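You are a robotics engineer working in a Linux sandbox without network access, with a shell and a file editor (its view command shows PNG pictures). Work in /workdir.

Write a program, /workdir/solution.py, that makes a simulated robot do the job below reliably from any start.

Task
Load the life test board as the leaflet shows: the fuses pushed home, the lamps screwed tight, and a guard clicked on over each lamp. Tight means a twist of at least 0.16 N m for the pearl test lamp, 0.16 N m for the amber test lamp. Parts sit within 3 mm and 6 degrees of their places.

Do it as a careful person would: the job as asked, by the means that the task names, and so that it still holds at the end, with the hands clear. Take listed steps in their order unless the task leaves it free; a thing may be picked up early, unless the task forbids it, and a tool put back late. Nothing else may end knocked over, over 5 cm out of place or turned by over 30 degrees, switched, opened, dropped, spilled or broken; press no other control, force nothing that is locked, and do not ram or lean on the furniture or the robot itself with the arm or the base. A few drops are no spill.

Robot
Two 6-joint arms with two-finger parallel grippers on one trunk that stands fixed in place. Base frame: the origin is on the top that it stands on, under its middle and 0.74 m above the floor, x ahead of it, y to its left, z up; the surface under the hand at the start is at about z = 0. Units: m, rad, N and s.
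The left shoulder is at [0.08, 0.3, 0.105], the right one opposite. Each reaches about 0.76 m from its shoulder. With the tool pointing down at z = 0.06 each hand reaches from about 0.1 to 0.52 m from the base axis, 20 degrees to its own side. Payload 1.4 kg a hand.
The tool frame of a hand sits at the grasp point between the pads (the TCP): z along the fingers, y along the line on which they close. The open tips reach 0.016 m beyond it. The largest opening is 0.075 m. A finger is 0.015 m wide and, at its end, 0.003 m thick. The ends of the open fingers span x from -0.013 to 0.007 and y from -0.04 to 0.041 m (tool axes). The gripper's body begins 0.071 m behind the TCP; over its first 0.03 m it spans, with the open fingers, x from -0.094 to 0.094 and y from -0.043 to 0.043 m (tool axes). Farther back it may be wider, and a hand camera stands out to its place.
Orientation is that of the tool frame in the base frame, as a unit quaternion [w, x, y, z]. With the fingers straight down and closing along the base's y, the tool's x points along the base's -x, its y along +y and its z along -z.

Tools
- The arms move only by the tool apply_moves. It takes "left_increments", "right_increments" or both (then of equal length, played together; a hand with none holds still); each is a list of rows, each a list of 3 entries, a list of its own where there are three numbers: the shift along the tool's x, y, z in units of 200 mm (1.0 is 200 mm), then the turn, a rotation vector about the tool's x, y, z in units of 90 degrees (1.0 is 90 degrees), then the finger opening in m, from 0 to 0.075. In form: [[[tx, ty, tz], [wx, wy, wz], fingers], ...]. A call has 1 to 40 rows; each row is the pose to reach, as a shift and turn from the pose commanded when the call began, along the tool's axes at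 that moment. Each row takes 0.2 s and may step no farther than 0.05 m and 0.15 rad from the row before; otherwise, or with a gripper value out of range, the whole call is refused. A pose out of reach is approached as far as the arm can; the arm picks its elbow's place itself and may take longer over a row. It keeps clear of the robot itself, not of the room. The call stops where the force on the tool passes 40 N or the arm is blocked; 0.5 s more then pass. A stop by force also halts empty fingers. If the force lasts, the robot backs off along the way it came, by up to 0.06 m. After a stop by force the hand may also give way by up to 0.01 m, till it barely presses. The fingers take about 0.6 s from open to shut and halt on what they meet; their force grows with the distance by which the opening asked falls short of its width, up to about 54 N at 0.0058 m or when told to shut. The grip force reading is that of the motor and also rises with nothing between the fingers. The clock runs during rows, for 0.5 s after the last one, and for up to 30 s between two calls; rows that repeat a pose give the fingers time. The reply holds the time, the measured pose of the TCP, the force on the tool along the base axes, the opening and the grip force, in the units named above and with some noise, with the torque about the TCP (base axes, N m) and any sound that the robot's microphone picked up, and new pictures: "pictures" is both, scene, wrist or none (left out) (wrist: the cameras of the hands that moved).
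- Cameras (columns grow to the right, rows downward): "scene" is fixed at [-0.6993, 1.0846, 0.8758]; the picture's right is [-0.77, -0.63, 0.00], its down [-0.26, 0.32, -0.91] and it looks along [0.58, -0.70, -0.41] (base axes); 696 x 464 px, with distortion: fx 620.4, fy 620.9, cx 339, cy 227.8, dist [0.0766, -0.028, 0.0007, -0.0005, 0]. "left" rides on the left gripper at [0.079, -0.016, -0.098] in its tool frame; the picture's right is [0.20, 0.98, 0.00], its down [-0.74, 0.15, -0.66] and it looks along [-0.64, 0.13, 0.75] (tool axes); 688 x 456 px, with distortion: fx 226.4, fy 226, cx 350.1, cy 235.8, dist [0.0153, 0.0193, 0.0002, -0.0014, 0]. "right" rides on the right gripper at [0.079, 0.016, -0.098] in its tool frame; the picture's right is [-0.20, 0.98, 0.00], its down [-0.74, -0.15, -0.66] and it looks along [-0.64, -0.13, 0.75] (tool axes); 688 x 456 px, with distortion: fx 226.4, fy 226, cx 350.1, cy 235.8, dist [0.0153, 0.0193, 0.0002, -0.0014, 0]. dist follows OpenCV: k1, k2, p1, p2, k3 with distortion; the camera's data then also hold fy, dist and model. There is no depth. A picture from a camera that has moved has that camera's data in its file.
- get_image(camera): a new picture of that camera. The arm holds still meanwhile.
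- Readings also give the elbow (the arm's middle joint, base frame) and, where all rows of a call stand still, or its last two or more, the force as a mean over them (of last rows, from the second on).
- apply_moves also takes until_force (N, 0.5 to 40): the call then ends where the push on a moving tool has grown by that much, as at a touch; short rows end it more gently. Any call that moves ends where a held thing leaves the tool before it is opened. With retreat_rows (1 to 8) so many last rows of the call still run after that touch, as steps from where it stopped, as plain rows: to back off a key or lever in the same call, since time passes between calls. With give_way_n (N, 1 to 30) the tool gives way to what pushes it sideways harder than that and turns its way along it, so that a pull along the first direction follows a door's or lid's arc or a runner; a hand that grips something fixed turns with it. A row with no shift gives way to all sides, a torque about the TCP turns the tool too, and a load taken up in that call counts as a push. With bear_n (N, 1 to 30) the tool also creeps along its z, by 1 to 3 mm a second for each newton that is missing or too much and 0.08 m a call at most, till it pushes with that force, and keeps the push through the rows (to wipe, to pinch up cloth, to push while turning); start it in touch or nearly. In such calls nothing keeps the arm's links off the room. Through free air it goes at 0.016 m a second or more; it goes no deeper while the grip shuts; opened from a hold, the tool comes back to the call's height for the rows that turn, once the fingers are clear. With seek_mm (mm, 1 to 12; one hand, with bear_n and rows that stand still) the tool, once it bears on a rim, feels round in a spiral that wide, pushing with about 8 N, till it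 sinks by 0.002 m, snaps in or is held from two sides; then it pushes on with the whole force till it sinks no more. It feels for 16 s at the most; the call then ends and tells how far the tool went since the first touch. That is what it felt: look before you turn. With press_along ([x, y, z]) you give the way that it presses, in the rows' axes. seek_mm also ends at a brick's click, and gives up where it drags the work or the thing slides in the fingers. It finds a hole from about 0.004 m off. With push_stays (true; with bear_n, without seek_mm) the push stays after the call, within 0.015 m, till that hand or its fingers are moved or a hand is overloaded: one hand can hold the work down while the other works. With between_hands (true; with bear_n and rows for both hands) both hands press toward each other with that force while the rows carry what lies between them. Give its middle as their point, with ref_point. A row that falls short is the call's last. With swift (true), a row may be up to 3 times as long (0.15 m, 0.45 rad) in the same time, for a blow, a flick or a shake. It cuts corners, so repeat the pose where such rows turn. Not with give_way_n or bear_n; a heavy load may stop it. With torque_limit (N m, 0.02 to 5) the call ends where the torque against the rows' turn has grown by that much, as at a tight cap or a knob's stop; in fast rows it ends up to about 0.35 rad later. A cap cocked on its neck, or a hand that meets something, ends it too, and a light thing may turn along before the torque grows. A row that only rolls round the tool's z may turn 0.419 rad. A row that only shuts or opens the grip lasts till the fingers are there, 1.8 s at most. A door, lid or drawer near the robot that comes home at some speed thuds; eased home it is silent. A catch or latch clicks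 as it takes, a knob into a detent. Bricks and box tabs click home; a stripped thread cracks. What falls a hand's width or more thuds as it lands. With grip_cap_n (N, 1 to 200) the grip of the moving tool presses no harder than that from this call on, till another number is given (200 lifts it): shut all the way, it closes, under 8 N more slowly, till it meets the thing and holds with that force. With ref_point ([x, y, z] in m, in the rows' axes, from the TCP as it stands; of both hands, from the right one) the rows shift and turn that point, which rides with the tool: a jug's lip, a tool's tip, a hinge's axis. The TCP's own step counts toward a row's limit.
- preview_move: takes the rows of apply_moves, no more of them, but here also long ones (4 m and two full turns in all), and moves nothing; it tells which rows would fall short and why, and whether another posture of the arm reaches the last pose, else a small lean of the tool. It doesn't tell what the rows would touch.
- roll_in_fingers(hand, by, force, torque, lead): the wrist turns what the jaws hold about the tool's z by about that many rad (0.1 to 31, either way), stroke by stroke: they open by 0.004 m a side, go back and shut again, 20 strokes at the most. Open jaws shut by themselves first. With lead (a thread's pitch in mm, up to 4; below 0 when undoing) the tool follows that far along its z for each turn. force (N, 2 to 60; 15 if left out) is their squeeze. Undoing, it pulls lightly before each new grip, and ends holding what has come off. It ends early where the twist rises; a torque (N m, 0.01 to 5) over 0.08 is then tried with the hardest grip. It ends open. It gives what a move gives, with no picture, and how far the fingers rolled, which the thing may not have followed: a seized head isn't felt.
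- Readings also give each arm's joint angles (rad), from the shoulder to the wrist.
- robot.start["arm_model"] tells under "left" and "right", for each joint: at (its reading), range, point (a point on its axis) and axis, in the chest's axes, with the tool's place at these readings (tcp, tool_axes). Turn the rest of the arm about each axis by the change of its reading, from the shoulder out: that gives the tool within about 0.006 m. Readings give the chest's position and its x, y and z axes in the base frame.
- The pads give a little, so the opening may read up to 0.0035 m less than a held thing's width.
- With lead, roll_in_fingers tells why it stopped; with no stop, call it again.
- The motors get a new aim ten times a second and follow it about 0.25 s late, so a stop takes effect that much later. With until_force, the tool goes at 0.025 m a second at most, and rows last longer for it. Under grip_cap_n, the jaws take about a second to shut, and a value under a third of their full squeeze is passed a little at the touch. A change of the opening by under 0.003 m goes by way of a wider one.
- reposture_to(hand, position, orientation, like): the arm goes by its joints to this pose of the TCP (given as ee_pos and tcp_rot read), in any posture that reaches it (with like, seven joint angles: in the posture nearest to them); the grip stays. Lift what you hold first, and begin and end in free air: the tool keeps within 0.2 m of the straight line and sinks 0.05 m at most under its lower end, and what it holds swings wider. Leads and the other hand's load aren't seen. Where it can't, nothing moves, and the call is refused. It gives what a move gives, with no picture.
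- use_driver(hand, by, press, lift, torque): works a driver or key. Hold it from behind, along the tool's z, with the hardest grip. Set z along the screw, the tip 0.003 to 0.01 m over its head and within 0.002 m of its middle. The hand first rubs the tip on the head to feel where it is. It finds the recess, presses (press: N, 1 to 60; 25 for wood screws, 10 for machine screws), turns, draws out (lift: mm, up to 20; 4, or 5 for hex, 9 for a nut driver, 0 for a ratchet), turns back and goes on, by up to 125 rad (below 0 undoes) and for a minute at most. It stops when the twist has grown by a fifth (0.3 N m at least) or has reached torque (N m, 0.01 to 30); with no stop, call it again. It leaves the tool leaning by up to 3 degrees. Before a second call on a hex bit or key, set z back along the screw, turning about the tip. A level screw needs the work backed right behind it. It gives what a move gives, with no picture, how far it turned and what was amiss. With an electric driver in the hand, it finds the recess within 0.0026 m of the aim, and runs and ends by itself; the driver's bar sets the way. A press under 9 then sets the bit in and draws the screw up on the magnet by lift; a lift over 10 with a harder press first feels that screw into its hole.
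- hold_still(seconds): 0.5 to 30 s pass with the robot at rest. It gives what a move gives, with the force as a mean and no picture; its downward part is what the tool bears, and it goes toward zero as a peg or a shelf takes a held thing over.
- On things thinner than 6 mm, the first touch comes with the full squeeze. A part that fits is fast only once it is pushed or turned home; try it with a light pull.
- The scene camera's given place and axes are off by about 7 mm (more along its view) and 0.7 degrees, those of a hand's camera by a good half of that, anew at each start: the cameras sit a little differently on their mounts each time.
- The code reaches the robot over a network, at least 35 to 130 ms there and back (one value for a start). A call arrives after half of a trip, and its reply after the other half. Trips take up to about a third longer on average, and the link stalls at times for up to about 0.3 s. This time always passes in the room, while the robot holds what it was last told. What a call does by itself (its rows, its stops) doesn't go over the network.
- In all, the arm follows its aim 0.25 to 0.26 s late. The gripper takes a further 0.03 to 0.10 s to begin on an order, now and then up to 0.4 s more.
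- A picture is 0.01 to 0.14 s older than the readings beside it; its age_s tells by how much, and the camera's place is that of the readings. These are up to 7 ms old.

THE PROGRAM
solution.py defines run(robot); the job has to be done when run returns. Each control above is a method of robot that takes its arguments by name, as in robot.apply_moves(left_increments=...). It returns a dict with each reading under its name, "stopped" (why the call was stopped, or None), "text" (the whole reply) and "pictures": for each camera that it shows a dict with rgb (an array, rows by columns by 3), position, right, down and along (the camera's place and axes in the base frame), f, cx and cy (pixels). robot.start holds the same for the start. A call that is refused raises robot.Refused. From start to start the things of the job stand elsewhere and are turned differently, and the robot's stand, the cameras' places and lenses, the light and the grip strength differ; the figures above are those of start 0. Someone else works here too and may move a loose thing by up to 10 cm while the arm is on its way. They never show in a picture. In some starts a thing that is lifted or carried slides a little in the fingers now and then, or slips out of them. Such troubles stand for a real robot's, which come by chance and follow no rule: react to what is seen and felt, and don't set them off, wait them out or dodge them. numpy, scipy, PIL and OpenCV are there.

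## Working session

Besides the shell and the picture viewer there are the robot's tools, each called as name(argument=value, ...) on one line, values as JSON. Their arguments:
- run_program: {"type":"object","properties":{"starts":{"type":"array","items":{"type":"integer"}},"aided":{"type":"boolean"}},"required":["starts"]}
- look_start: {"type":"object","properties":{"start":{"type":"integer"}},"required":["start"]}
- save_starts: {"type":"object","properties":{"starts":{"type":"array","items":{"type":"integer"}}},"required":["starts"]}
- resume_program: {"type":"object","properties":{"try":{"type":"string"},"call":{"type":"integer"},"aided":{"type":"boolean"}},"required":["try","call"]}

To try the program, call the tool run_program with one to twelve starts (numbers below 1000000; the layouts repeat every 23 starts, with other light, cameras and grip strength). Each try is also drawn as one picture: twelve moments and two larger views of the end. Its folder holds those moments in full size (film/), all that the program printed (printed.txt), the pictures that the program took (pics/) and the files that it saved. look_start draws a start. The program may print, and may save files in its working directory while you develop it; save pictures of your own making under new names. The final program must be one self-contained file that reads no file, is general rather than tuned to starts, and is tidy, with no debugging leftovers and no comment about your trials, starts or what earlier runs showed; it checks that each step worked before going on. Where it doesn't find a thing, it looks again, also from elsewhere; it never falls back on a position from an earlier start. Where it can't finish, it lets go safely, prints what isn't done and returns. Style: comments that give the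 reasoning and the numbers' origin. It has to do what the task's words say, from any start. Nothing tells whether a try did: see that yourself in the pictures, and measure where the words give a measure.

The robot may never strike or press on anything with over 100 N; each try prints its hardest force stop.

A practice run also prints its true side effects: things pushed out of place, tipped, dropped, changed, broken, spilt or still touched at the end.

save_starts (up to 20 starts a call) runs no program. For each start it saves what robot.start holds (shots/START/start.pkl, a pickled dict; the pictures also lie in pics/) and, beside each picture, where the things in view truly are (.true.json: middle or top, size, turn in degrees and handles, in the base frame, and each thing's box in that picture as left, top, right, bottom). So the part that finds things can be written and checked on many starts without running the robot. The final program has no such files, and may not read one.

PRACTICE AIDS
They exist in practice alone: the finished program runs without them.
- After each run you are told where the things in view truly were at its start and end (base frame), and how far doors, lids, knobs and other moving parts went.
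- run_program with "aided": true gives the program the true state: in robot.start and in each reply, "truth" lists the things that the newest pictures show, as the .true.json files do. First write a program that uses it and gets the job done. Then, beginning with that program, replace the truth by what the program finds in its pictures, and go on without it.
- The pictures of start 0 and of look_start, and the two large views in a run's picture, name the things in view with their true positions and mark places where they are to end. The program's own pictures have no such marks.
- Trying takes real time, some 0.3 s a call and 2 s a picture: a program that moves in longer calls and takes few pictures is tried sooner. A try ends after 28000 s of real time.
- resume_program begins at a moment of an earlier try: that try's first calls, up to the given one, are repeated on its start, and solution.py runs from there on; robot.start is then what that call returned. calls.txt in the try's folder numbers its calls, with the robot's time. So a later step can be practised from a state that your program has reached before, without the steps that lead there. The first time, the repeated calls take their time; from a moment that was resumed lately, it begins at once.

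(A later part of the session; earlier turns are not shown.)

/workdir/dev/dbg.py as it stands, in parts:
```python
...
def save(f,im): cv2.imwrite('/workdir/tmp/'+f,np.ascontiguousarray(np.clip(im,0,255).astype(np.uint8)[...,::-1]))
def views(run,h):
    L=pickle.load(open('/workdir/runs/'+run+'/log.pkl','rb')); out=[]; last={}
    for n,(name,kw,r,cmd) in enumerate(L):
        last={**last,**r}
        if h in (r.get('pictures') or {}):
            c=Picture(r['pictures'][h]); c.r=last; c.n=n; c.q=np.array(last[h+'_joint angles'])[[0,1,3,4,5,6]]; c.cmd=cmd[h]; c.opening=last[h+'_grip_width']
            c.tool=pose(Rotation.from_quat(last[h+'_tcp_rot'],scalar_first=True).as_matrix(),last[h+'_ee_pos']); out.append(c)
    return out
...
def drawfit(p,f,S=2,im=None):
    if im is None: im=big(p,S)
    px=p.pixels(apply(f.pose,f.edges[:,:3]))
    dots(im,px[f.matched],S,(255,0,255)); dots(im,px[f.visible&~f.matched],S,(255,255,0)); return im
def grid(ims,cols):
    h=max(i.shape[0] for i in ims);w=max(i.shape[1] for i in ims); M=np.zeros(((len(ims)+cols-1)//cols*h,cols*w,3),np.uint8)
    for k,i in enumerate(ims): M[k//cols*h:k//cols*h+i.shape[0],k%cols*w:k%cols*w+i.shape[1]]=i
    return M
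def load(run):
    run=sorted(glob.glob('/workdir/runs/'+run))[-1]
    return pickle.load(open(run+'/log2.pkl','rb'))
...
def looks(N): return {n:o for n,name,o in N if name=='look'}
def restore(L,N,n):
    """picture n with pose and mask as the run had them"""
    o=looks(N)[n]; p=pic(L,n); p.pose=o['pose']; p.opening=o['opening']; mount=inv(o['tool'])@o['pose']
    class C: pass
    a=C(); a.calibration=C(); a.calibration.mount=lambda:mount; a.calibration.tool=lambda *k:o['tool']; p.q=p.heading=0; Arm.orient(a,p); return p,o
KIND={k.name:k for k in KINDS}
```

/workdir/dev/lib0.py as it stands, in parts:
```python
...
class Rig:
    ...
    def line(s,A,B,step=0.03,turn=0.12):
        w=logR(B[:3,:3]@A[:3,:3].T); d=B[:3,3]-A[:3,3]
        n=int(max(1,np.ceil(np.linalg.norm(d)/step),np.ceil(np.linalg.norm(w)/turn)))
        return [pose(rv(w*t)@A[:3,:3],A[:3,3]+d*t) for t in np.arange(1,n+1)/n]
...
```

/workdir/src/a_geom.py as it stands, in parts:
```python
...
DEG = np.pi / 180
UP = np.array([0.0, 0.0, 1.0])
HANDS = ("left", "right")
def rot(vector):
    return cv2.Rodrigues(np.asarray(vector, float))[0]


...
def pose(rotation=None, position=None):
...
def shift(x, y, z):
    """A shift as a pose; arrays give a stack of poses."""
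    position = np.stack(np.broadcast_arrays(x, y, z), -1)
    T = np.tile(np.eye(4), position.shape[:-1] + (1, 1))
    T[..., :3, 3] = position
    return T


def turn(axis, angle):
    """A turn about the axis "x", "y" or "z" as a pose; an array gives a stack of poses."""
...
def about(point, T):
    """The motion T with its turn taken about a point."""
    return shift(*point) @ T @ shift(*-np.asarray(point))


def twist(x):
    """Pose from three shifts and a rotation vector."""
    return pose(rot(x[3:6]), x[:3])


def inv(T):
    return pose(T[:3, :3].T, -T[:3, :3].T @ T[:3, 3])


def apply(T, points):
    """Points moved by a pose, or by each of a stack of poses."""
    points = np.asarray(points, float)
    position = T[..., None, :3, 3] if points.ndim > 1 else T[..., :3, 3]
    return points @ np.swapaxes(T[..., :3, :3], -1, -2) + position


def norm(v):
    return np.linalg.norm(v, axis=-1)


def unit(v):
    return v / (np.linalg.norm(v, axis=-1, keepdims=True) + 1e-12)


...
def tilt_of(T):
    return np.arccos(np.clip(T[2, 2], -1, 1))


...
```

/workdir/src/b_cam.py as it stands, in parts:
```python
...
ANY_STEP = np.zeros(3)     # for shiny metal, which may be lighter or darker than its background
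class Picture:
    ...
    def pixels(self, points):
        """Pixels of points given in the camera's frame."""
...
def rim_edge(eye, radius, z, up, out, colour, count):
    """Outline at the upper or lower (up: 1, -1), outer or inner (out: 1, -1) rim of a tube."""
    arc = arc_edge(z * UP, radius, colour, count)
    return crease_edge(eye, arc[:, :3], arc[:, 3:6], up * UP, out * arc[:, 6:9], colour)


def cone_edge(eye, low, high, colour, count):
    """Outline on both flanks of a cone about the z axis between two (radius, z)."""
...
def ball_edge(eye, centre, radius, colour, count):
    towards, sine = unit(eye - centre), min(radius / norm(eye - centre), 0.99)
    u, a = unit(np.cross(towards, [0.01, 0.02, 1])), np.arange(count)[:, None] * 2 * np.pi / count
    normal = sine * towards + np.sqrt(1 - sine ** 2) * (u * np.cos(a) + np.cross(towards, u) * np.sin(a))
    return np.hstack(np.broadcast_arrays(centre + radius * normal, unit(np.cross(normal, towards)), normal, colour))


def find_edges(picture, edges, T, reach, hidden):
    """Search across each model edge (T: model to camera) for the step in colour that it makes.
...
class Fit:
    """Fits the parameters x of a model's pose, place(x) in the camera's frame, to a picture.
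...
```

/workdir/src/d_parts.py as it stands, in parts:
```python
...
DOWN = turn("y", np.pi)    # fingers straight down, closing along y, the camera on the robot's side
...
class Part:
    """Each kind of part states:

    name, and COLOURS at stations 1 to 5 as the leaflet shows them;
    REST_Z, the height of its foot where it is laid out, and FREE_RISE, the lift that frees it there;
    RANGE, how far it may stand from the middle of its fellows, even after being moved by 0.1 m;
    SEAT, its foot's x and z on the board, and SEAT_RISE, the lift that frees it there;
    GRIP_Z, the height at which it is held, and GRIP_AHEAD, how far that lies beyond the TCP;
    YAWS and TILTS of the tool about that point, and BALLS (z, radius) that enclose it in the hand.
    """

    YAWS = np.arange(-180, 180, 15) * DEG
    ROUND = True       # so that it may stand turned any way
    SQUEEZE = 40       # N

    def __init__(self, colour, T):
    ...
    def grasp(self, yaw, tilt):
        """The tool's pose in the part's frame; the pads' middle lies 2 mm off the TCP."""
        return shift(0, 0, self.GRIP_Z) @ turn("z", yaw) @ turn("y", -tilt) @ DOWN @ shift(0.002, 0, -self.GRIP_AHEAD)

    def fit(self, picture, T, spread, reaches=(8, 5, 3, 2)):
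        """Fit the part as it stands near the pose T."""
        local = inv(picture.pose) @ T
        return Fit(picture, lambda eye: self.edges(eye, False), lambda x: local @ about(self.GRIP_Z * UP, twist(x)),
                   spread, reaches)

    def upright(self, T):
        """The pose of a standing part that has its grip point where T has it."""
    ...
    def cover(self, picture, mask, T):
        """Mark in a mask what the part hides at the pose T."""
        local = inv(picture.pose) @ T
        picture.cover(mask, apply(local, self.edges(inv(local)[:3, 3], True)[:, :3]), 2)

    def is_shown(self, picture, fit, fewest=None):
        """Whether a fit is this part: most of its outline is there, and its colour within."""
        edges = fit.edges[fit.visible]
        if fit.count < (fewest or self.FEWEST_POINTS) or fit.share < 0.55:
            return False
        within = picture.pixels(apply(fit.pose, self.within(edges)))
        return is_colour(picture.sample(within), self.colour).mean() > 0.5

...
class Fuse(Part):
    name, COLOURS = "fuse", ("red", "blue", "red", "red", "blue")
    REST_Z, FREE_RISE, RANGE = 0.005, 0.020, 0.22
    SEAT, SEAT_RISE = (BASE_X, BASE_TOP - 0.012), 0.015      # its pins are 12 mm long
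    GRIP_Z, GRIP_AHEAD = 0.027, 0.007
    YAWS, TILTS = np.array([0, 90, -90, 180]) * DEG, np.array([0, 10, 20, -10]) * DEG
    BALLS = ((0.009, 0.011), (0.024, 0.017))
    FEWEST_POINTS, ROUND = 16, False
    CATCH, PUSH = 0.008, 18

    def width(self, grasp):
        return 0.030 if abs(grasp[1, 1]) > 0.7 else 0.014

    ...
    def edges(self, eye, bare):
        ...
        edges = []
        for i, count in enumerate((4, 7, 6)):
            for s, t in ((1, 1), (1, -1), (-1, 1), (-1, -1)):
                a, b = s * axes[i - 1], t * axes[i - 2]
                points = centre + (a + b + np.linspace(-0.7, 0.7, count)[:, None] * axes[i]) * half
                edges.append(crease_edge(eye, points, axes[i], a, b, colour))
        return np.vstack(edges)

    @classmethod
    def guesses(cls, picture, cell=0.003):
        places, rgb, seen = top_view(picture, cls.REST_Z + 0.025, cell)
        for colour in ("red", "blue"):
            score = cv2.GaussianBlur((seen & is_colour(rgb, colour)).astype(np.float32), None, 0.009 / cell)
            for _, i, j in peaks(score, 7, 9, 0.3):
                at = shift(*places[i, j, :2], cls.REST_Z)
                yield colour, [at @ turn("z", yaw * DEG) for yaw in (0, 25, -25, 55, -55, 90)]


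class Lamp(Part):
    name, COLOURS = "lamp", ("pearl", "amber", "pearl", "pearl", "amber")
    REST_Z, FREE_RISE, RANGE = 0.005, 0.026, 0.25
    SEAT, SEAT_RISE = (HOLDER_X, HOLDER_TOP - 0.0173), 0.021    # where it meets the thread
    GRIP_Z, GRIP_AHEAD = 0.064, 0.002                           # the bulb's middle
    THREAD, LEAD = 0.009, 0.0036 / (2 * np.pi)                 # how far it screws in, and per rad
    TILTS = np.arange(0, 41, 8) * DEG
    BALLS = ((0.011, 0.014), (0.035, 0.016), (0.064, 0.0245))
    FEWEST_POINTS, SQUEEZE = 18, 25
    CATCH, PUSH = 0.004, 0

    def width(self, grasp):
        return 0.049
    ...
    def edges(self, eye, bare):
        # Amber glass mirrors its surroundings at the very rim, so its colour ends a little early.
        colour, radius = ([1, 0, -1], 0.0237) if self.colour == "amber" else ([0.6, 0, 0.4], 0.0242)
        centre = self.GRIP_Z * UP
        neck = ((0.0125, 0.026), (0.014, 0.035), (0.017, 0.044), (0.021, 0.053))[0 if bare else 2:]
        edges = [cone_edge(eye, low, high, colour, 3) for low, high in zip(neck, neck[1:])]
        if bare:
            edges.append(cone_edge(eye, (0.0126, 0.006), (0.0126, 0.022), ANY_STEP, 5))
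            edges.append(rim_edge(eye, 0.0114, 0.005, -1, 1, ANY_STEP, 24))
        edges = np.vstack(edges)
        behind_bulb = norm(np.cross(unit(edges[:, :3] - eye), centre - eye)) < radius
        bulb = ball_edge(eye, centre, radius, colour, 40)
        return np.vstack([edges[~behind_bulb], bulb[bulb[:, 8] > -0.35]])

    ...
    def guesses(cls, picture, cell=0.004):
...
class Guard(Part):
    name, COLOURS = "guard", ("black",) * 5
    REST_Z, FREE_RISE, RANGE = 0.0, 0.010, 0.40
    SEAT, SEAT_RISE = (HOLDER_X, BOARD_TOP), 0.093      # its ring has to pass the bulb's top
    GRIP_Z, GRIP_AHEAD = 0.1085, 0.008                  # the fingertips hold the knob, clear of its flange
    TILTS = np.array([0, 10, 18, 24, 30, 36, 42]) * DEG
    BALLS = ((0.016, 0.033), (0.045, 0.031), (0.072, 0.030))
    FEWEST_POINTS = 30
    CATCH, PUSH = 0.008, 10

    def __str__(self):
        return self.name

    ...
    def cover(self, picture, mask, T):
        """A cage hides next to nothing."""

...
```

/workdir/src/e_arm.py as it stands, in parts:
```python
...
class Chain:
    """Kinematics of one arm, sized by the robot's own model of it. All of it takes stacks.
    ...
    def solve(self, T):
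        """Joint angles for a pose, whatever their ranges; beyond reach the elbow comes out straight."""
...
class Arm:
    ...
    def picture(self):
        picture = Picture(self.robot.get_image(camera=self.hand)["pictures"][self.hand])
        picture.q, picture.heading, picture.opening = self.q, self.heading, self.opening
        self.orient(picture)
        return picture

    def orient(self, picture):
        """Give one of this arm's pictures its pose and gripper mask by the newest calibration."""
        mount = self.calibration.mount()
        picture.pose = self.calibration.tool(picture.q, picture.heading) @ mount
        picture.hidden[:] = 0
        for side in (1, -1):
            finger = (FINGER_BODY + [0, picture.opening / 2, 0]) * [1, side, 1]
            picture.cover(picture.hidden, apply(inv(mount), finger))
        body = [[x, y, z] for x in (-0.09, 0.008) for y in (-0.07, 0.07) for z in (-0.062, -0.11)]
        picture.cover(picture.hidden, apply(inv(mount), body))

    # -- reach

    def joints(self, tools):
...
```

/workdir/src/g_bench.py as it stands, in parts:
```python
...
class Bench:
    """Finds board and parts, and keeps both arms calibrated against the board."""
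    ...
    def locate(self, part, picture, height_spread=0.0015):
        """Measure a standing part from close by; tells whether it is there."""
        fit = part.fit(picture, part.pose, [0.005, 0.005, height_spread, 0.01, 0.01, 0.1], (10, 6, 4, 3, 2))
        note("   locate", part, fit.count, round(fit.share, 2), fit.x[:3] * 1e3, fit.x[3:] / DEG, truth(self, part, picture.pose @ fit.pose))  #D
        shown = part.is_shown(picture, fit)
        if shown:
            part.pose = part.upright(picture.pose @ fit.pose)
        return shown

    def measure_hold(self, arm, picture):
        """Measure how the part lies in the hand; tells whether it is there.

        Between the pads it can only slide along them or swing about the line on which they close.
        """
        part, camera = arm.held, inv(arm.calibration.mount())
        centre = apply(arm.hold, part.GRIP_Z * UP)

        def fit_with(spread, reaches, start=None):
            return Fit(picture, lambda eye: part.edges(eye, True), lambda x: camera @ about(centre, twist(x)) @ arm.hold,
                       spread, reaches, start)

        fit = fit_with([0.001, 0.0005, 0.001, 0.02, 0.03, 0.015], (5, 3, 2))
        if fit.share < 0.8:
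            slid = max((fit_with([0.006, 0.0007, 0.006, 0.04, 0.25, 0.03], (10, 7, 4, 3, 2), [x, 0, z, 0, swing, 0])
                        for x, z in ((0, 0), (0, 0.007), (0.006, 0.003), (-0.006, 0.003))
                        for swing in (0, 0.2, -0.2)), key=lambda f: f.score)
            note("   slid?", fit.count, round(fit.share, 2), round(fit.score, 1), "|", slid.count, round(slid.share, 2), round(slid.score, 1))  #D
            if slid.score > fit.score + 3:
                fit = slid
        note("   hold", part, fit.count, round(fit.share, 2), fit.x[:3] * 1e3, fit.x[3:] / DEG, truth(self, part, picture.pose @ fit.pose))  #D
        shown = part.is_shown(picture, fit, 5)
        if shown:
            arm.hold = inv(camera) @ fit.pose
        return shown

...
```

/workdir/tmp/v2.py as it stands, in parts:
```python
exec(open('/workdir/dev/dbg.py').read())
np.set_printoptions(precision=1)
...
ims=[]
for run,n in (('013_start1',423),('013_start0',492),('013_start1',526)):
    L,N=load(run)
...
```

```bash
cd /workdir && grep -h "hold .*lamp" runs/013_start[014]/trace.txt | cut -c1-150; cat > tmp/v3.py <<'E'
exec(open('/workdir/dev/dbg.py').read())
ims=[]
for run,ns in (('013_start4',(146,192)),('013_start1',(242,183)),('013_start0',(135,252))):
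  L,N=load(run)
  for n in ns:
    while not L[n][2].get('pictures'): n-=1
    p,o=restore(L,N,n); S=2
    part=KIND[o['held'][0]](o['held'][1],None); local=inv(p.pose)@o['tool']@o['held'][2]
    f=Fit(p,lambda e:part.edges(e,True),lambda x:local@twist(x),[1e-5]*6,(2,)); im=drawfit(p,f,S)
    ims.append(im[200:580,470:910])
save('m.png',grid(ims,3))
E
python3 tmp/v3.py
```

```text
[135 228s]    hold pearl lamp 32 0.7 [ 1.9 -0.1 -2. ] [-0.  -0.5  0. ] TRUE [0.324, -0.04, 0.107] err [-0.4 -1.4  1.5] tilt 1/0.2 yaw 86/75.1
[137 230s]    hold pearl lamp 32 0.7 [ 0.1  0.  -0.3] [-0.  -0.1  0. ] TRUE [0.325, -0.039, 0.095] err [-0.6 -1.1  1.8] tilt 1/0.3 yaw 86/75.1
[188 350s]    hold amber lamp 38 0.69 [ 0.6  0.4 -0.6] [ 0.8 -0.8 -0.1] TRUE [0.324, -0.119, 0.108] err [-0.7  0.1 -0.5] tilt 1/1.3 yaw 72/59.8
[190 352s]    hold amber lamp 46 0.85 [ 0.4  0.3 -1.1] [ 0.5  0.3 -0. ] TRUE [0.323, -0.118, 0.097] err [-1.1 -0.2  1.6] tilt 1/0.5 yaw 72/60.0
[247 487s]    hold pearl lamp 31 0.69 [-1.4 -0.4  6.2] [-0.1 -0.1  0. ] TRUE [0.319, -0.202, 0.114] err [  5.9   0.4 -10.2] tilt 1/0.2 yaw 27/15.1
[249 489s]    hold pearl lamp 31 0.69 [-0.1 -0.3 -0.3] [ 0.6  0.5 -0. ] TRUE [0.319, -0.202, 0.108] err [ 5.1 -0.1 -9.8] tilt 1/0.8 yaw 27/14.7
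[300 610s]    hold pearl lamp 32 0.71 [ 1.  -0.1 -2. ] [ 0.9 -0.7 -0.1] TRUE [0.324, -0.281, 0.109] err [-1.1 -0.2  2. ] tilt 1/1.0 yaw 57/44.7
[302 612s]    hold pearl lamp 25 0.56 [-0.2  0.2  0. ] [-0.3  0.1  0. ] TRUE [0.326, -0.28, 0.095] err [-0.8  0.1  1.3] tilt 0/0.1 yaw 57/45.4
[354 728s]    hold amber lamp 34 0.74 [ 1.1  0.5 -1.6] [ 1.2  0.1 -0. ] TRUE [0.323, -0.359, 0.109] err [-0.6  0.3  1.1] tilt 1/1.2 yaw 41/30.0
[356 730s]    hold amber lamp 34 0.74 [ 0.  -0.  -0.1] [-0.1 -0.2 -0. ] TRUE [0.325, -0.359, 0.096] err [-0.6  0.5  1.4] tilt 0/0.4 yaw 42/30.6
[178 290s]    hold amber lamp 37 0.69 [ 1.1  0.5 -0.2] [ 0.7 -0.7 -0.1] TRUE [0.324, -0.02, 0.111] err [-0.6 -0.2  0. ] tilt 1/1.0 yaw 78/59.9
[180 292s]    hold amber lamp 39 0.74 [ 0.7  0.4 -0.6] [ 0.7 -0.3 -0.1] TRUE [0.324, -0.018, 0.1] err [-0.3 -0.4  0.5] tilt 1/1.0 yaw 79/60.2
[237 425s]    hold pearl lamp 29 0.6 [-3.  -0.8 10.1] [ 1.3 -0.8 -0.1] TRUE [0.324, -0.099, 0.11] err [ 4.5  0.9 -9. ] tilt 1/1.6 yaw 78/60.0
[239 427s]    hold pearl lamp 28 0.57 [-0.3  0.2  0.3] [ 0.5 -0.4 -0. ] TRUE [0.319, -0.099, 0.106] err [  5.3   1.3 -10. ] tilt 1/0.9 yaw 79/60.3
[314 580s]    hold pearl lamp 29 0.63 [-0.1 -0.5  4.8] [ 1.2 -2.4 -0.1] TRUE [0.324, -0.181, 0.108] err [ 1.6  0.  -4.1] tilt 0/2.4 yaw 78/59.6
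[316 582s]    hold pearl lamp 26 0.55 [-0.4  0.4  0.2] [-0.5  0.6  0. ] TRUE [0.322, -0.179, 0.101] err [ 2.  -0.  -4.9] tilt 2/0.5 yaw 78/59.9
[374 706s]    hold amber lamp 33 0.67 [ 0.1  0.2 -0.6] [ 0.5  0.2 -0. ] TRUE [0.324, -0.259, 0.109] err [ 0.1 -0.2  0.8] tilt 0/0.4 yaw 48/29.6
[376 708s]    hold amber lamp 31 0.63 [-0.   0.2 -0.3] [ 0.5  0.2 -0. ] TRUE [0.324, -0.259, 0.095] err [-0.3 -0.5  1.1] tilt 0/0.8 yaw 48/30.2
[146 260s]    hold pearl lamp 29 0.57 [-3.8 -0.4 11.8] [ 0.2  1.9 -0. ] TRUE [0.325, 0.019, 0.11] err [  4.1   2.7 -11.1] tilt 0/2.2 yaw 75/59.8
[148 262s]    hold pearl lamp 30 0.62 [ 0.1 -0.3 -0.4] [ 0.7 -2.5 -0.1] TRUE [0.321, 0.016, 0.102] err [  5.4   3.4 -10.1] tilt 1/2.0 yaw 75/59.7
[192 347s]    hold amber lamp 31 0.61 [ 4.4  0.4 -1.8] [ 0.5 -4.6 -0.2] TRUE [0.317, 0.178, 0.114] err [ 0.3 -0.7 -2.5] tilt 0/4.5 yaw 61/45.3
```

View /workdir/tmp/m.png

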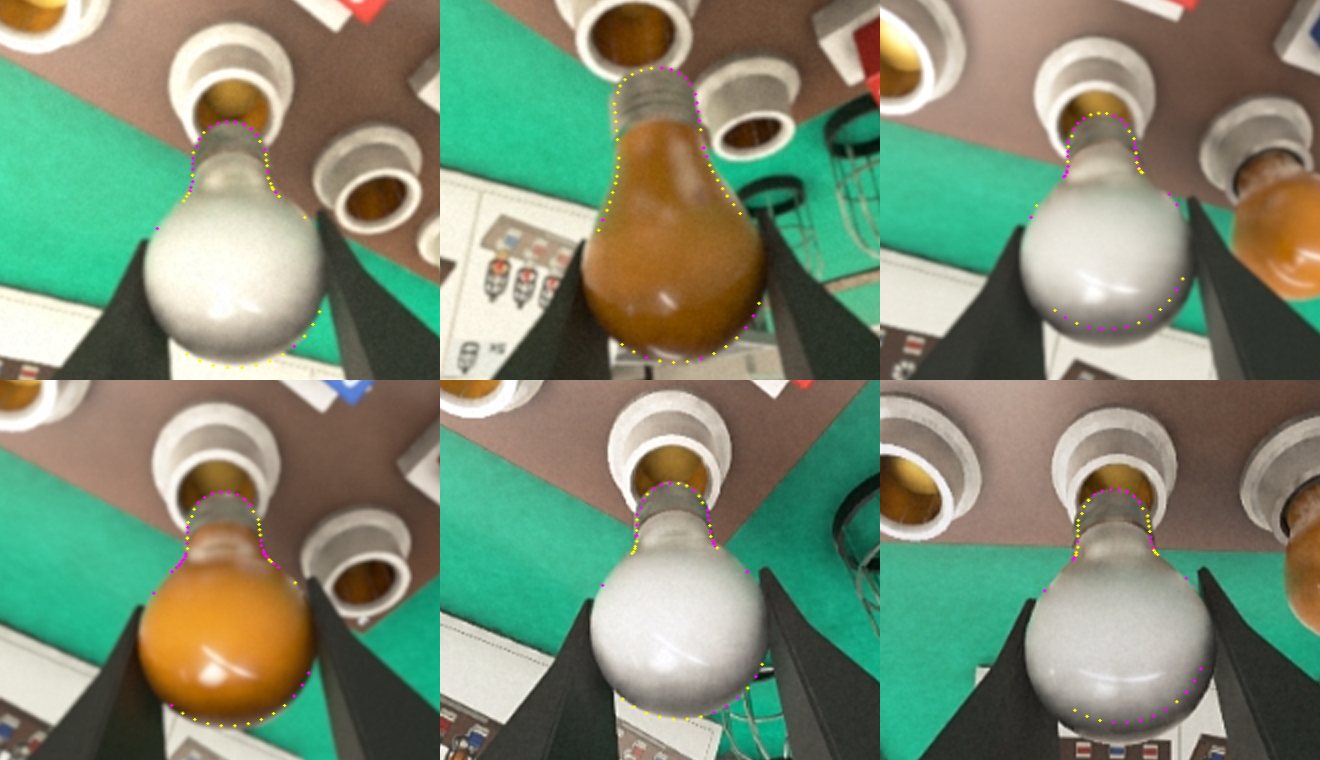

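```bash
cd /workdir && cat > dev/ba_lamp.py <<'E'
exec(open('/workdir/dev/dbg.py').read())
np.set_printoptions(precision=1)
from scipy.optimize import least_squares
# profile: free radii at fixed heights + sphere
Z=np.array([.007,.022,.026,.032,.038,.044,.050])
def edges(eye,P):
    R=P[:7]; rb,zb,r0,z0=P[7:11]; c=zb*UP; E=[]; tag=[]
    for i in (0,2,3,4,5): E.append(cone_edge(eye,(R[i],Z[i]),(R[i+1],Z[i+1]),ANY_STEP,5 if i==0 else 2))
    E.append(rim_edge(eye,r0,z0,-1,1,ANY_STEP,24)); E.append(ball_edge(eye,c,rb,ANY_STEP,40)); return E
def keepmask(eye,P):
    E=edges(eye,P); A=np.vstack(E[:-1]); c=P[8]*UP
    return np.r_[norm(np.cross(unit(A[:,:3]-eye),c-eye))>P[7]+.0005,E[-1][:,8]>-.45]
P0=np.array([.0126,.0126,.0125,.0133,.0148,.017,.0198,.0243,.064,.0114,.005])
V=[]
for run in ('013_start0','013_start1','013_start4'):
    L,N=load(run)
    for n,o in looks(N).items():
        if o['held'] and o['held'][0]=='lamp':
            p,o=restore(L,N,n); W=o['board']@inv(shift(.3,round(o['board'][1,3]*20)/20,0))
            t=min((t for t in L[n][2]['truth'] if t['name'].endswith('lamp')),key=lambda t:norm(apply(W,t['centre'])-o['tool'][:3,3]))
            V.append([p,inv(p.pose)@W@shift(*t['centre'])@shift(0,0,-.044),np.zeros(6),t['name'][0]])
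P=P0.copy()
for reach in (5,3,2,2):
    obs=[]
    for p,T,x,c in V:
        Tx=T@about(.044*UP,twist(x)); eye=inv(Tx)[:3,3]; E=np.vstack(edges(eye,P)); k=keepmask(eye,P)
        vis,f,at,nr=find_edges(p,E,Tx,reach,0*p.hidden); obs.append((eye,k&f,at,nr,len(E)))
    def res(v):
        Pv=P+v[:11]*1e-3; out=[(Pv-P0)/np.array([.002]*8+[.0003,.002,.002])]
        for i,((p,T,x,c),(eye,k,at,nr,m)) in enumerate(zip(V,obs)):
            xx=x+v[11+6*i:17+6*i]*1e-3; E=np.vstack(edges(eye,Pv))
            if len(E)!=m: E=np.vstack(edges(eye,P))
            out+=[((p.pixels(apply(T@about(.044*UP,twist(xx)),E[k,:3]))-at[k])*nr[k]).sum(1)/.7,xx/[.0007,.0007,.0007,.015,.015,.01]]
        return np.concatenate(out)
    r=least_squares(res,np.zeros(11+6*len(V)),loss='cauchy',max_nfev=6,diff_step=None,x_scale=1.)
    P=P+r.x[:11]*1e-3
    for i,v in enumerate(V): v[2]=v[2]+r.x[11+6*i:17+6*i]*1e-3
    print(reach,(P*1e3).round(2).tolist(),np.median(np.abs(r.fun)))
X=np.array([v[2] for v in V]); print(X.mean(0)*1e3,X.std(0)*1e3)
ims=[]
for p,T,x,c in V[::4]:
    Tx=T@about(.044*UP,twist(x)); f=Fit(p,lambda e:np.vstack(edges(e,P))[keepmask(e,P)],lambda x:Tx@twist(x),[1e-5]*6,(2,),hidden=0*p.hidden); ims.append(drawfit(p,f,2)[220:580,530:850]); print(f.count,round(f.share,2))
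save('m.png',grid(ims,3))
E
OMP_NUM_THREADS=1 timeout 550 python3 dev/ba_lamp.py
```

```text
5 [13.62, 12.08, 12.79, 13.62, 15.26, 17.84, 19.26, 24.1, 63.96, 12.64, 7.91] 0.42528152602044983
3 [13.49, 12.17, 12.93, 13.66, 15.42, 17.85, 19.33, 24.13, 63.93, 12.74, 8.07] 0.38845250765818384
2 [13.51, 12.21, 12.95, 13.74, 15.39, 17.79, 19.34, 24.13, 63.94, 12.73, 8.11] 0.3638628331666169
2 [13.51, 12.19, 12.97, 13.71, 15.41, 17.77, 19.63, 24.13, 63.93, 12.73, 8.07] 0.3617673859981312
[ 0.1 -0.1 -0.1 -5.5 -1.5 -0. ] [0.3 0.3 0.5 6.6 8.4 0. ]
50 0.77
58 0.89
45 0.85
53 0.82
44 0.8
41 0.66
```

View /workdir/tmp/m.png

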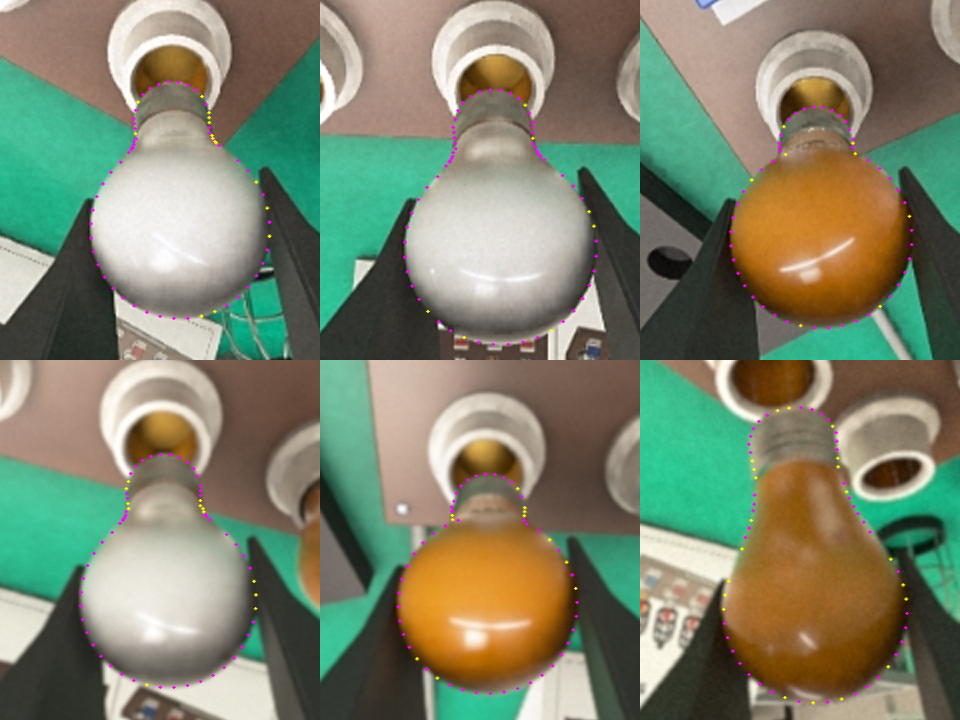

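```bash
cd /workdir && python3 - <<'E'
s=open('src/d_parts.py').read()
a=s.index("        # Amber glass mirrors"); b=s.index("    @classmethod\n    def guesses(cls, picture, cell=0.004)")
s=s[:a]+'''        """Glass and metal are lighter or darker than what lies behind them, as the light falls."""
        centre, radius = self.GRIP_Z * UP, 0.0241
        neck = ((0.0129, 0.008), (0.0129, 0.028), (0.0152, 0.038), (0.0202, 0.050))[0 if bare else 2:]
        edges = [cone_edge(eye, low, high, ANY_STEP, 4) for low, high in zip(neck, neck[1:])]
        if bare:
            edges.append(rim_edge(eye, 0.0127, 0.0078, -1, 1, ANY_STEP, 24))
        edges = np.vstack(edges)
        behind_bulb = norm(np.cross(unit(edges[:, :3] - eye), centre - eye)) < radius
        bulb = ball_edge(eye, centre, radius, ANY_STEP, 40)
        return np.vstack([edges[~behind_bulb], bulb[bulb[:, 8] > -0.45]])

'''+s[b:]
s=s.replace('''    GRIP_Z, the height at which it is held, and GRIP_AHEAD, how far that lies beyond the TCP;''','''    GRIP_Z, the height at which it is held, and NIP, the tool's x and z of that point;''')
s=s.replace('''        """The tool's pose in the part's frame; the pads' middle lies 2 mm off the TCP."""
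        return shift(0, 0, self.GRIP_Z) @ turn("z", yaw) @ turn("y", -tilt) @ DOWN @ shift(0.002, 0, -self.GRIP_AHEAD)
''','''        """The tool's pose in the part's frame."""
        return shift(0, 0, self.GRIP_Z) @ turn("z", yaw) @ turn("y", -tilt) @ DOWN @ shift(-self.NIP[0], 0, -self.NIP[1])
''')
s=s.replace("GRIP_Z, GRIP_AHEAD = 0.027, 0.007","GRIP_Z, NIP = 0.027, (-0.002, 0.007)").replace("GRIP_Z, GRIP_AHEAD = 0.064, 0.002   ","GRIP_Z, NIP = 0.064, (-0.002, 0.002)").replace("GRIP_Z, GRIP_AHEAD = 0.1085, 0.008   ","GRIP_Z, NIP = 0.1055, (0.0015, 0.013)")
s=s.replace('''    def fit(self, picture, T, spread, reaches=(8, 5, 3, 2)):''','''    def fit(self, picture, T, spread, reaches, hidden=None):''').replace("                   spread, reaches)\n\n    def upright","                   spread, reaches, hidden=hidden)\n\n    def upright")
s=s.replace("    def is_shown(self, picture, fit, fewest=None):","    def is_shown(self, picture, fit):").replace("(fewest or self.FEWEST_POINTS)","self.FEWEST_POINTS")
s=s.replace("self.colour).mean() > 0.5","self.colour).mean() > 0.4")
open('src/d_parts.py','w').write(s)
s=open('src/g_bench.py').read()
s=s.replace("(10, 6, 4, 3, 2))\n        note(\"   locate\"","(10, 6, 4, 3, 2),\n                       picture.hidden_between)\n        note(\"   locate\"")
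s=s.replace('''        shown = part.is_shown(picture, fit)
        if shown:
            part.pose''','''        shown = fit.count >= part.FEWEST_POINTS and fit.share > 0.55
        if shown:
            part.pose''').replace("shown = part.is_shown(picture, fit, 5)","shown = fit.count >= 5 and fit.share > 0.55").replace("spread, reaches, start)\n\n        fit = fit_with","spread, reaches, start, picture.hidden_between)\n\n        fit = fit_with")
open('src/g_bench.py','w').write(s)
s=open('src/e_arm.py').read()
s=s.replace('''        picture.cover(picture.hidden, apply(inv(mount), body))
''','''        picture.cover(picture.hidden, apply(inv(mount), body))
        # Unless they are nearly shut, the camera looks in between the fingers and they hide nothing there.
        picture.hidden_between = picture.hidden * (picture.opening < 0.025)
''')
open('src/e_arm.py','w').write(s)
E
cat > dev/t_close.py <<'E'
exec(open('/workdir/dev/dbg.py').read())
np.set_printoptions(precision=1)
from collections import defaultdict
S=defaultdict(list); last=[]
def note(*a): last.append(a)
HALF={'fuse':.018,'lamp':.044,'guard':.057}
class C: pass
for run in sorted(r.split('/')[-1] for a in sys.argv[1:] for r in glob.glob('/workdir/runs/'+a)):
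    L,N=load(run)
    for n,o in looks(N).items():
        p,o=restore(L,N,n); W=shift(.3,round(o['board'][1,3]*20)/20,0)@inv(o['board']); b=Bench.__new__(Bench); b.board=o['board']; b.parts=[]
        for nm,col,T,st in o['parts']: q=KIND[nm](col,T); q.station=st; b.parts.append(q)
        a=C(); a.calibration=C(); a.calibration.mount=lambda:inv(o['tool'])@o['pose']; a.held=None; b.arms=[a]
        if o['held']:
            part=a.held=KIND[o['held'][0]](o['held'][1],None); a.hold=o['held'][2]; ok=b.measure_hold(a,p); T=o['tool']@a.hold; tag='held'
        else:
            tip=apply(o['tool'],[0,0,.03]); part=min(b.parts,key=lambda q:norm(q.grip_point-tip)); d=norm(part.grip_point-o['tool'][:3,3])
            if d>.08: continue
            ok=b.locate(part,p); T=part.pose; tag=('grasp' if d<.03 else 'hover')+('' if part.station is None else '+b')
        c=apply(W@T,HALF[part.name]*UP); tr=[t for t in L[n][2]['truth'] if t['name'].endswith(part.name)]
        if not tr: continue
        t=min(tr,key=lambda t:norm(c-t['centre'])); e=(c-t['centre'])*1e3; cnt,sh=last[-1][2:4]
        if not ok or norm(e)>3.5: print(run,n,tag,part,ok,cnt,sh,e,t['tilt'],round(tilt_of(W@T)/DEG,1))
        if ok: S[str(part) if part.name=='lamp' else part.name,tag].append(np.r_[e,tilt_of(W@T)/DEG-t['tilt'],cnt,sh*100])
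for k in sorted(S): v=np.array(S[k]); print(*k,len(v),'mean',v.mean(0),'sd',v.std(0)[:4],'min',v.min(0)[4:])
E
export OMP_NUM_THREADS=1; python3 dev/t_close.py '013_*' & python3 dev/t_survey.py 011_start{0,2,3,6,8,9,18,22} | grep lamp | cut -c1-200; wait
```

```text
013_start0 240 grasp pearl lamp True 38 0.97 [-0.3 -0.2  3.7] 0 0.0
013_start0 498 hover guard False 4 0.05 [ -9.2 116.9  30.2] 94 0.0
013_start1 457 hover guard False 0 0.0 [72.6  9.3 -0.3] 0 0.0
013_start1 524 grasp guard True 63 0.74 [-3.7  0.5 -1.7] 0 0.0
013_start1 540 held guard False 6 0.09 [ 106.9 -256.3  122.9] 0 0.6
013_start1 542 hover guard False 42 0.49 [-3.7  1.5 -1.7] 0 0.0
013_start4 119 held red fuse True 10 1.0 [ 0.1  1.9 -3.2] 0 0.6
013_start4 121 held red fuse True 8 1.0 [ 0.3  1.6 -3.6] 0 0.4
013_start4 125 held red fuse True 9 1.0 [ 0.2  2.  -3.6] 0 0.1
013_start4 128 held red fuse True 8 1.0 [-0.2  1.6 -3.4] 0 0.3
013_start4 130 held red fuse True 8 1.0 [ 0.2  1.4 -3.4] 0 0.2
013_start4 158 hover+b pearl lamp False 9 0.2 [-164.  -47.   51.] 91 0.0
013_start4 162 hover+b pearl lamp False 7 0.15 [-164.  -47.   51.] 91 0.0
013_start4 165 hover+b pearl lamp False 8 0.17 [-164.  -47.   51.] 91 0.0
013_start4 168 hover+b pearl lamp False 12 0.26 [-164.  -47.   51.] 91 0.0
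013_start4 171 hover+b pearl lamp False 7 0.15 [-164.  -47.   51.] 91 0.0
013_start4 174 hover+b pearl lamp False 8 0.17 [-164.  -47.   51.] 91 0.0
013_start4 185 grasp amber lamp False 16 0.46 [0.7 0.1 0.6] 0 0.0
amber lamp grasp 5 mean [ 0.5  0.2  0.4  0.  31.2 76.2] sd [0.6 0.5 0.7 0. ] min [25. 70.]
amber lamp grasp+b 4 mean [ 0.3 -0.3  0.7  0.  35.5 79.8] sd [0.1 0.2 0.3 0. ] min [35. 78.]
amber lamp held 9 mean [ 0.1  0.  -0.1  0.  53.8 81.3] sd [0.3 0.2 0.7 0.6] min [46. 74.]
amber lamp hover 6 mean [ 0.3  0.6  1.3  0.  37.2 91.2] sd [1.3 0.4 0.9 0. ] min [29. 81.]
amber lamp hover+b 12 mean [ 0.  -0.2  0.3  0.  34.9 85.3] sd [0.4 0.4 0.7 0. ] min [27. 68.]
fuse grasp 16 mean [-0.1  0.1  0.2  0.  28.1 82.7] sd [0.8 0.6 0.6 0. ] min [22. 65.]
fuse held 42 mean [-0.1  0.2 -0.7 -0.4 17.4 97.4] sd [0.4 0.7 1.2 1.4] min [ 7. 88.]
fuse hover 16 mean [-0.2  0.   0.7  0.  32.8 96.3] sd [0.7 0.6 0.5 0. ] min [22. 65.]
fuse hover+b 15 mean [-0.   0.   0.3 -0.5 32.7 96.2] sd [0.3 0.2 0.7 0.5] min [27. 79.]
guard grasp 23 mean [-0.2  0.6  0.5  0.  64.2 74.8] sd [1.2 0.9 1.2 0. ] min [59. 69.]
guard held 10 mean [ 0.3  0.3  0.3 -0.2 64.8 88.9] sd [0.5 0.3 0.5 0.5] min [61. 82.]
guard hover 22 mean [ 0.1  0.8 -0.3  0.  62.5 72.9] sd [1.3 1.1 1.1 0. ] min [51. 59.]
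guard hover+b 5 mean [ 0.4  0.2 -0.   0.  58.4 68. ] sd [0.2 0.4 0.2 0. ] min [52. 60.]
pearl lamp grasp 17 mean [ 0.4 -0.9  0.9  0.  35.9 91.7] sd [0.5 1.1 1.1 0. ] min [26. 68.]
pearl lamp grasp+b 6 mean [ 0.3 -0.2  0.9  0.  35.5 80.3] sd [0.1 0.  0.3 0. ] min [33. 73.]
pearl lamp held 12 mean [-0.  -0.1 -0.1 -0.  54.1 80.4] sd [0.5 0.3 0.4 0.6] min [51. 76.]
pearl lamp hover 17 mean [ 0.8 -0.8  0.6  0.  39.2 90.6] sd [0.6 1.  0.7 0. ] min [34. 85.]
pearl lamp hover+b 16 mean [-0.1 -0.   1.   0.  35.6 84.4] sd [0.3 0.3 0.2 0. ] min [29. 72.]
   lamp MISSp[0.395, -0.558] 1/1.3 2/4.5 1/0.6 1/2.7 | false p260,783/1.4 p279,-125/0.4 p426,134/0.3 p278,-192/0.3 p405,99/0.2 p470,122/0.2 p286,-273/0.2
   lamp 3/1.5 2/3.8 MISSp[0.422, -0.037] 1/1.6 0/3.2 | false p453,449/0.2 p279,144/0.2 p280,212/0.2 p481,545/0.2
   lamp 5/1.4 2/0.8 2/5.2 3/0.8 5/0.9 | false p260,778/1.4 p482,39/0.5 p455,48/0.3 p270,-115/0.2 p282,-196/0.3 p422,73/0.2 p550,71/0.2 p600,22/0.2
   lamp 1/3.0 1/1.7 3/3.8 1/4.5 1/0.8 | false p368,134/0.2 p278,218/0.3 p228,144/0.2 p374,310/0.2 p598,751/0.2
   lamp 1/0.4 0/1.9 3/1.6 3/1.1 2/2.4 | false p261,783/1.4 p280,-192/0.3 p281,-126/0.2 p457,-189/0.2
   lamp 1/0.9 1/1.8 2/1.0 1/0.6 1/1.5 | false p261,782/1.4 p228,-120/0.2 p577,-357/0.4 p280,-266/0.2
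   lamp 3/1.3 2/1.6 1/4.0 2/0.4 2/2.7 | false p260,866/0.9 p426,102/0.3 p280,-107/0.2 p630,-26/0.2
   lamp 2/2.2 1/1.6 2/3.7 1/0.9 1/5.0 | false p277,217/0.4 p277,151/0.2 p440,112/0.2
```

```bash
cd /workdir && sed -n '/^\[110 /,/^\[124 /p' runs/013_start4/trace.txt | cut -c1-150; sed -n '/^\[111 /,/^\[133 /p' runs/013_start1/trace.txt | cut -c1-150
```

```text
[111 187s]    lifted 0.8306478727903559 -0.8295593524149137 0.0293 [-0.3  0.7 -1. ]
[113 190s]    board right (343, 0.95) [ 0.5 -0.8 -0. ] [-0.   0.1 -0.3]
[113 190s]    slid? 10 0.71 6.6 | 13 0.93 12.0
[113 190s]    hold red fuse 13 0.93 [-0.4 -0.   0.5] [ 0.2 -4.6 -0. ] TRUE [0.265, -0.101, 0.069] err [ 0.6 -0.3 -1.1] tilt 0/4.5 yaw 0/-0.3
[115 192s]    board right (333, 0.93) [-0.1  1.2 -0.2] [0.1 0.  0.3]
[115 192s]    hold red fuse 12 0.86 [ 0.1  0.  -0.1] [-0.   0.7 -0. ] TRUE [0.264, -0.099, 0.059] err [ 0.7 -0.5 -0. ] tilt 4/0.6 yaw 0/0.4
[115 192s]       settle [0.5 0.6 2. ] [0.2 0.5 0.4] [ -5.6  16.7 -17.1  10.2  -9.2  -7.2]
[116 193s]       settle [0.8 0.1 1.7] [0.1 0.5 0.8] [ -4.7  16.9 -10.2   6.3  -7.3  -4.7]
[117 195s]       settle [0.7 0.1 0.5] [0.  0.7 0.6] [-4.6 15.8 -8.7  6.4 -4.6 14.4]
[118 196s]       settle [0.5 0.4 0.6] [-0.   0.7  0.1] [-3.5 14.1 -7.4 14.8 -2.4 10.4]
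[119 198s]       settle [0.5 0.3 0.6] [-0.   0.7  0.2] [ -3.2  14.9  -5.9   9.7  -1.5 -11.4]
[121 201s]    lowered [-0.6 -0.4 10.2] [0.2 0.  0.2] [ 3.7  0.6 12.6]
[122 201s]    board right (318, 0.94) [-0.3 -0.7  0.6] [ 0.1  0.1 -0.2]
[123 203s] MISHAP the red fuse did not go in
[125 204s]    board right (336, 0.92) [ 1.1  0.1 -0.8] [-0.1 -0.   0. ]
[125 204s]    hold red fuse 13 0.93 [-0.1  0.   0. ] [ 0.  -0.3 -0. ] TRUE [0.265, -0.1, 0.068] err [ 0.2 -0.  -0. ] tilt 4/0.2 yaw 0/0.1
[127 206s]    board right (321, 0.94) [-0.2 -0.2  0.2] [-0.   0.   0.1]
[127 206s]    hold red fuse 13 0.93 [ 0.2 -0.  -0. ] [ 0.   0.4 -0. ] TRUE [0.262, -0.101, 0.056] err [ 0.5 -0.8 -0.3] tilt 4/0.7 yaw 0/-0.0
[127 206s]       settle [-1.7 -1.9 -1.3] [-0.4  0.6 -0.1] [  5.3   6.4   5.6  -6.6 -12.6  11.3]
[128 208s]       settle [-1.4 -1.9 -1. ] [-0.4  0.6 -0.4] [  4.2 -17.6   2.9 -14.9  -7.4  16.3]
[129 209s]       settle [-1.  -1.3 -0.9] [-0.4  0.5 -0.9] [  1.1 -16.3   0.8 -12.1  -5.4  14.1]
[130 210s]       settle [-0.7 -1.4 -0.9] [-0.4  0.5 -1. ] [  1.2 -16.4  -0.3 -11.6  -3.2  16. ]
[131 212s]       settle [-0.7 -0.8 -0.9] [-0.3  0.4 -1.3] [ -0.9 -13.   -4.6  -7.   -1.4  14.4]
[133 215s]    lowered [ 1.4 -0.1  5. ] [ 0.2 -0.4  0.1] [ 2.1 -0.1  4.7]
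```

```bash
cd /workdir && sed -n '/^\[109 /,/^\[122 /p;' runs/013_start4/trace.txt | head -0; awk '/^\[108 .*PLAN/,/^\[124 /' runs/013_start4/trace.txt | grep -v settle | cut -c1-150; cat >> dev/dbg.py <<'E'
def T_of(r,h): return pose(Rotation.from_quat(r[h+'_tcp_rot'],scalar_first=True).as_matrix(),r[h+'_ee_pos'])
def moves(L):
    ch={h:Chain(L[0][2],h) for h in HANDS}; aim={}; q={h:ch[h].solve(T_of(L[0][2],h)) for h in HANDS}; out=[]
    for n,(name,kw,r) in enumerate(L):
        if name=='reposture_to':
            h=kw['hand']; aim[h]=pose(Rotation.from_quat(kw['orientation'],scalar_first=True).as_matrix(),kw['position']); q[h]=ch[h].solve(T_of(r,h))
        elif name=='apply_moves':
            h='left' if 'left_increments' in kw else 'right'; rows=kw[h+'_increments']; a0=ch[h].solve(aim[h])
            aim[h]=aim[h]@pose(rot(np.array(rows[-1][1])*np.pi/2),np.array(rows[-1][0])*.2); q1=ch[h].solve(T_of(r,h))
            out.append(dict(n=n,h=h,rows=len(rows),a0=a0,a1=ch[h].solve(aim[h]),q0=q[h],q1=q1,F=np.array(r[h+'_ft_force']),stopped=r['stopped'],fingers=rows[-1][2],chain=ch[h])); q[h]=q1
    return out
E
cat > tmp/v4.py <<'E'
exec(open('/workdir/dev/dbg.py').read())
import re
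ims=[]
for run,h in (('013_start1','right'),('013_start4','right'),('013_start0','right')):
    L,N=load(run); M=[m for m in moves(L) if m['h']==h and norm(m['F'])<3 and not m['stopped']]
    st={int(x)+1 for x in re.findall(r'\[(\d+) \d+s\]\s+settle',open('/workdir/runs/'+run+'/trace.txt').read())}
    for j in range(6):
        im=np.full((300,300,3),255,np.uint8); cv2.line(im,(0,150),(300,150),(200,200,200)); cv2.line(im,(150,0),(150,300),(200,200,200))
        for k in (-20,-10,10,20): cv2.line(im,(0,150+k*5),(300,150+k*5),(235,235,235)); cv2.line(im,(150+k*4,0),(150+k*4,300),(235,235,235))
        for m in M:
            d=np.clip((m['a1']-m['q0'])[j]*1e3,-36,36); r=(m['a1']-m['q1'])[j]*1e3
            cv2.circle(im,(int(150+d*4),int(150-r*5)),2,(255,0,0) if m['n'] in st and m['rows']<=5 else (0,0,255),-1)
        ims.append(im)
save('m.png',grid(ims,6))
E
python3 tmp/v4.py
```

```text
[108 196s] PLAN 4 right red fuse [151.7 -73.8] yaw 90 tilt 0 to 3 [254.1   5.3] cost 5.4
[112 208s]    board right (141, 0.96) [0.3 0.  0.4] [ 0. -0. -0.]
[112 208s]    locate red fuse 25 0.74 [ 0.  0. -0.] [-0.   0.1 -0. ] TRUE [0.165, -0.066, 0.023] err [ 0.8 -0.1 -0. ] tilt 0/0.1 yaw 3/1.3
[114 212s]    board right (128, 0.9) [-0.1  0.2 -0.1] [-0.   0.1  0. ]
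[114 212s]    locate red fuse 25 0.74 [ 0.1  0.3 -0.6] [-0.   0.1  0.8] TRUE [0.165, -0.066, 0.023] err [ 0.9  0.2 -0.6] tilt 0/0.1 yaw 3/2.1
[116 214s]    gripped 0.0133 [ 0.3 -0.2  0. ] [2. 3. 2.]
[117 216s]    lifted -0.6400137027177556 0.32836057701838073 0.0133 [-0.9 -0.5 -1.5]
[119 219s]    board right (189, 0.99) [-0.4 -0.1 -0.4] [-0.1 -0.   0. ]
[119 219s]    slid? 7 0.78 5.4 | 10 1.0 9.9
[119 219s]    hold red fuse 10 1.0 [-1.6 -0.1  2.3] [ 0.3 -0.2 -0.3] TRUE [0.265, 0.02, 0.069] err [ 0.1  1.9 -3.2] tilt 0/0.6 yaw -1/0.2
[121 221s]    board right (177, 0.98) [0.6 0.  0.2] [-0.1 -0.1  0.1]
[121 221s]    hold red fuse 8 1.0 [ 0.   0.1 -0.1] [ 0. -0. -0.] TRUE [0.265, 0.019, 0.062] err [ 0.3  1.6 -3.6] tilt 0/0.4 yaw -1/-0.0
[124 226s]    lowered [-1.2  0.2  8.2] [ 0.1  0.1 -0.5] [0.9 2.2 9.5]
```

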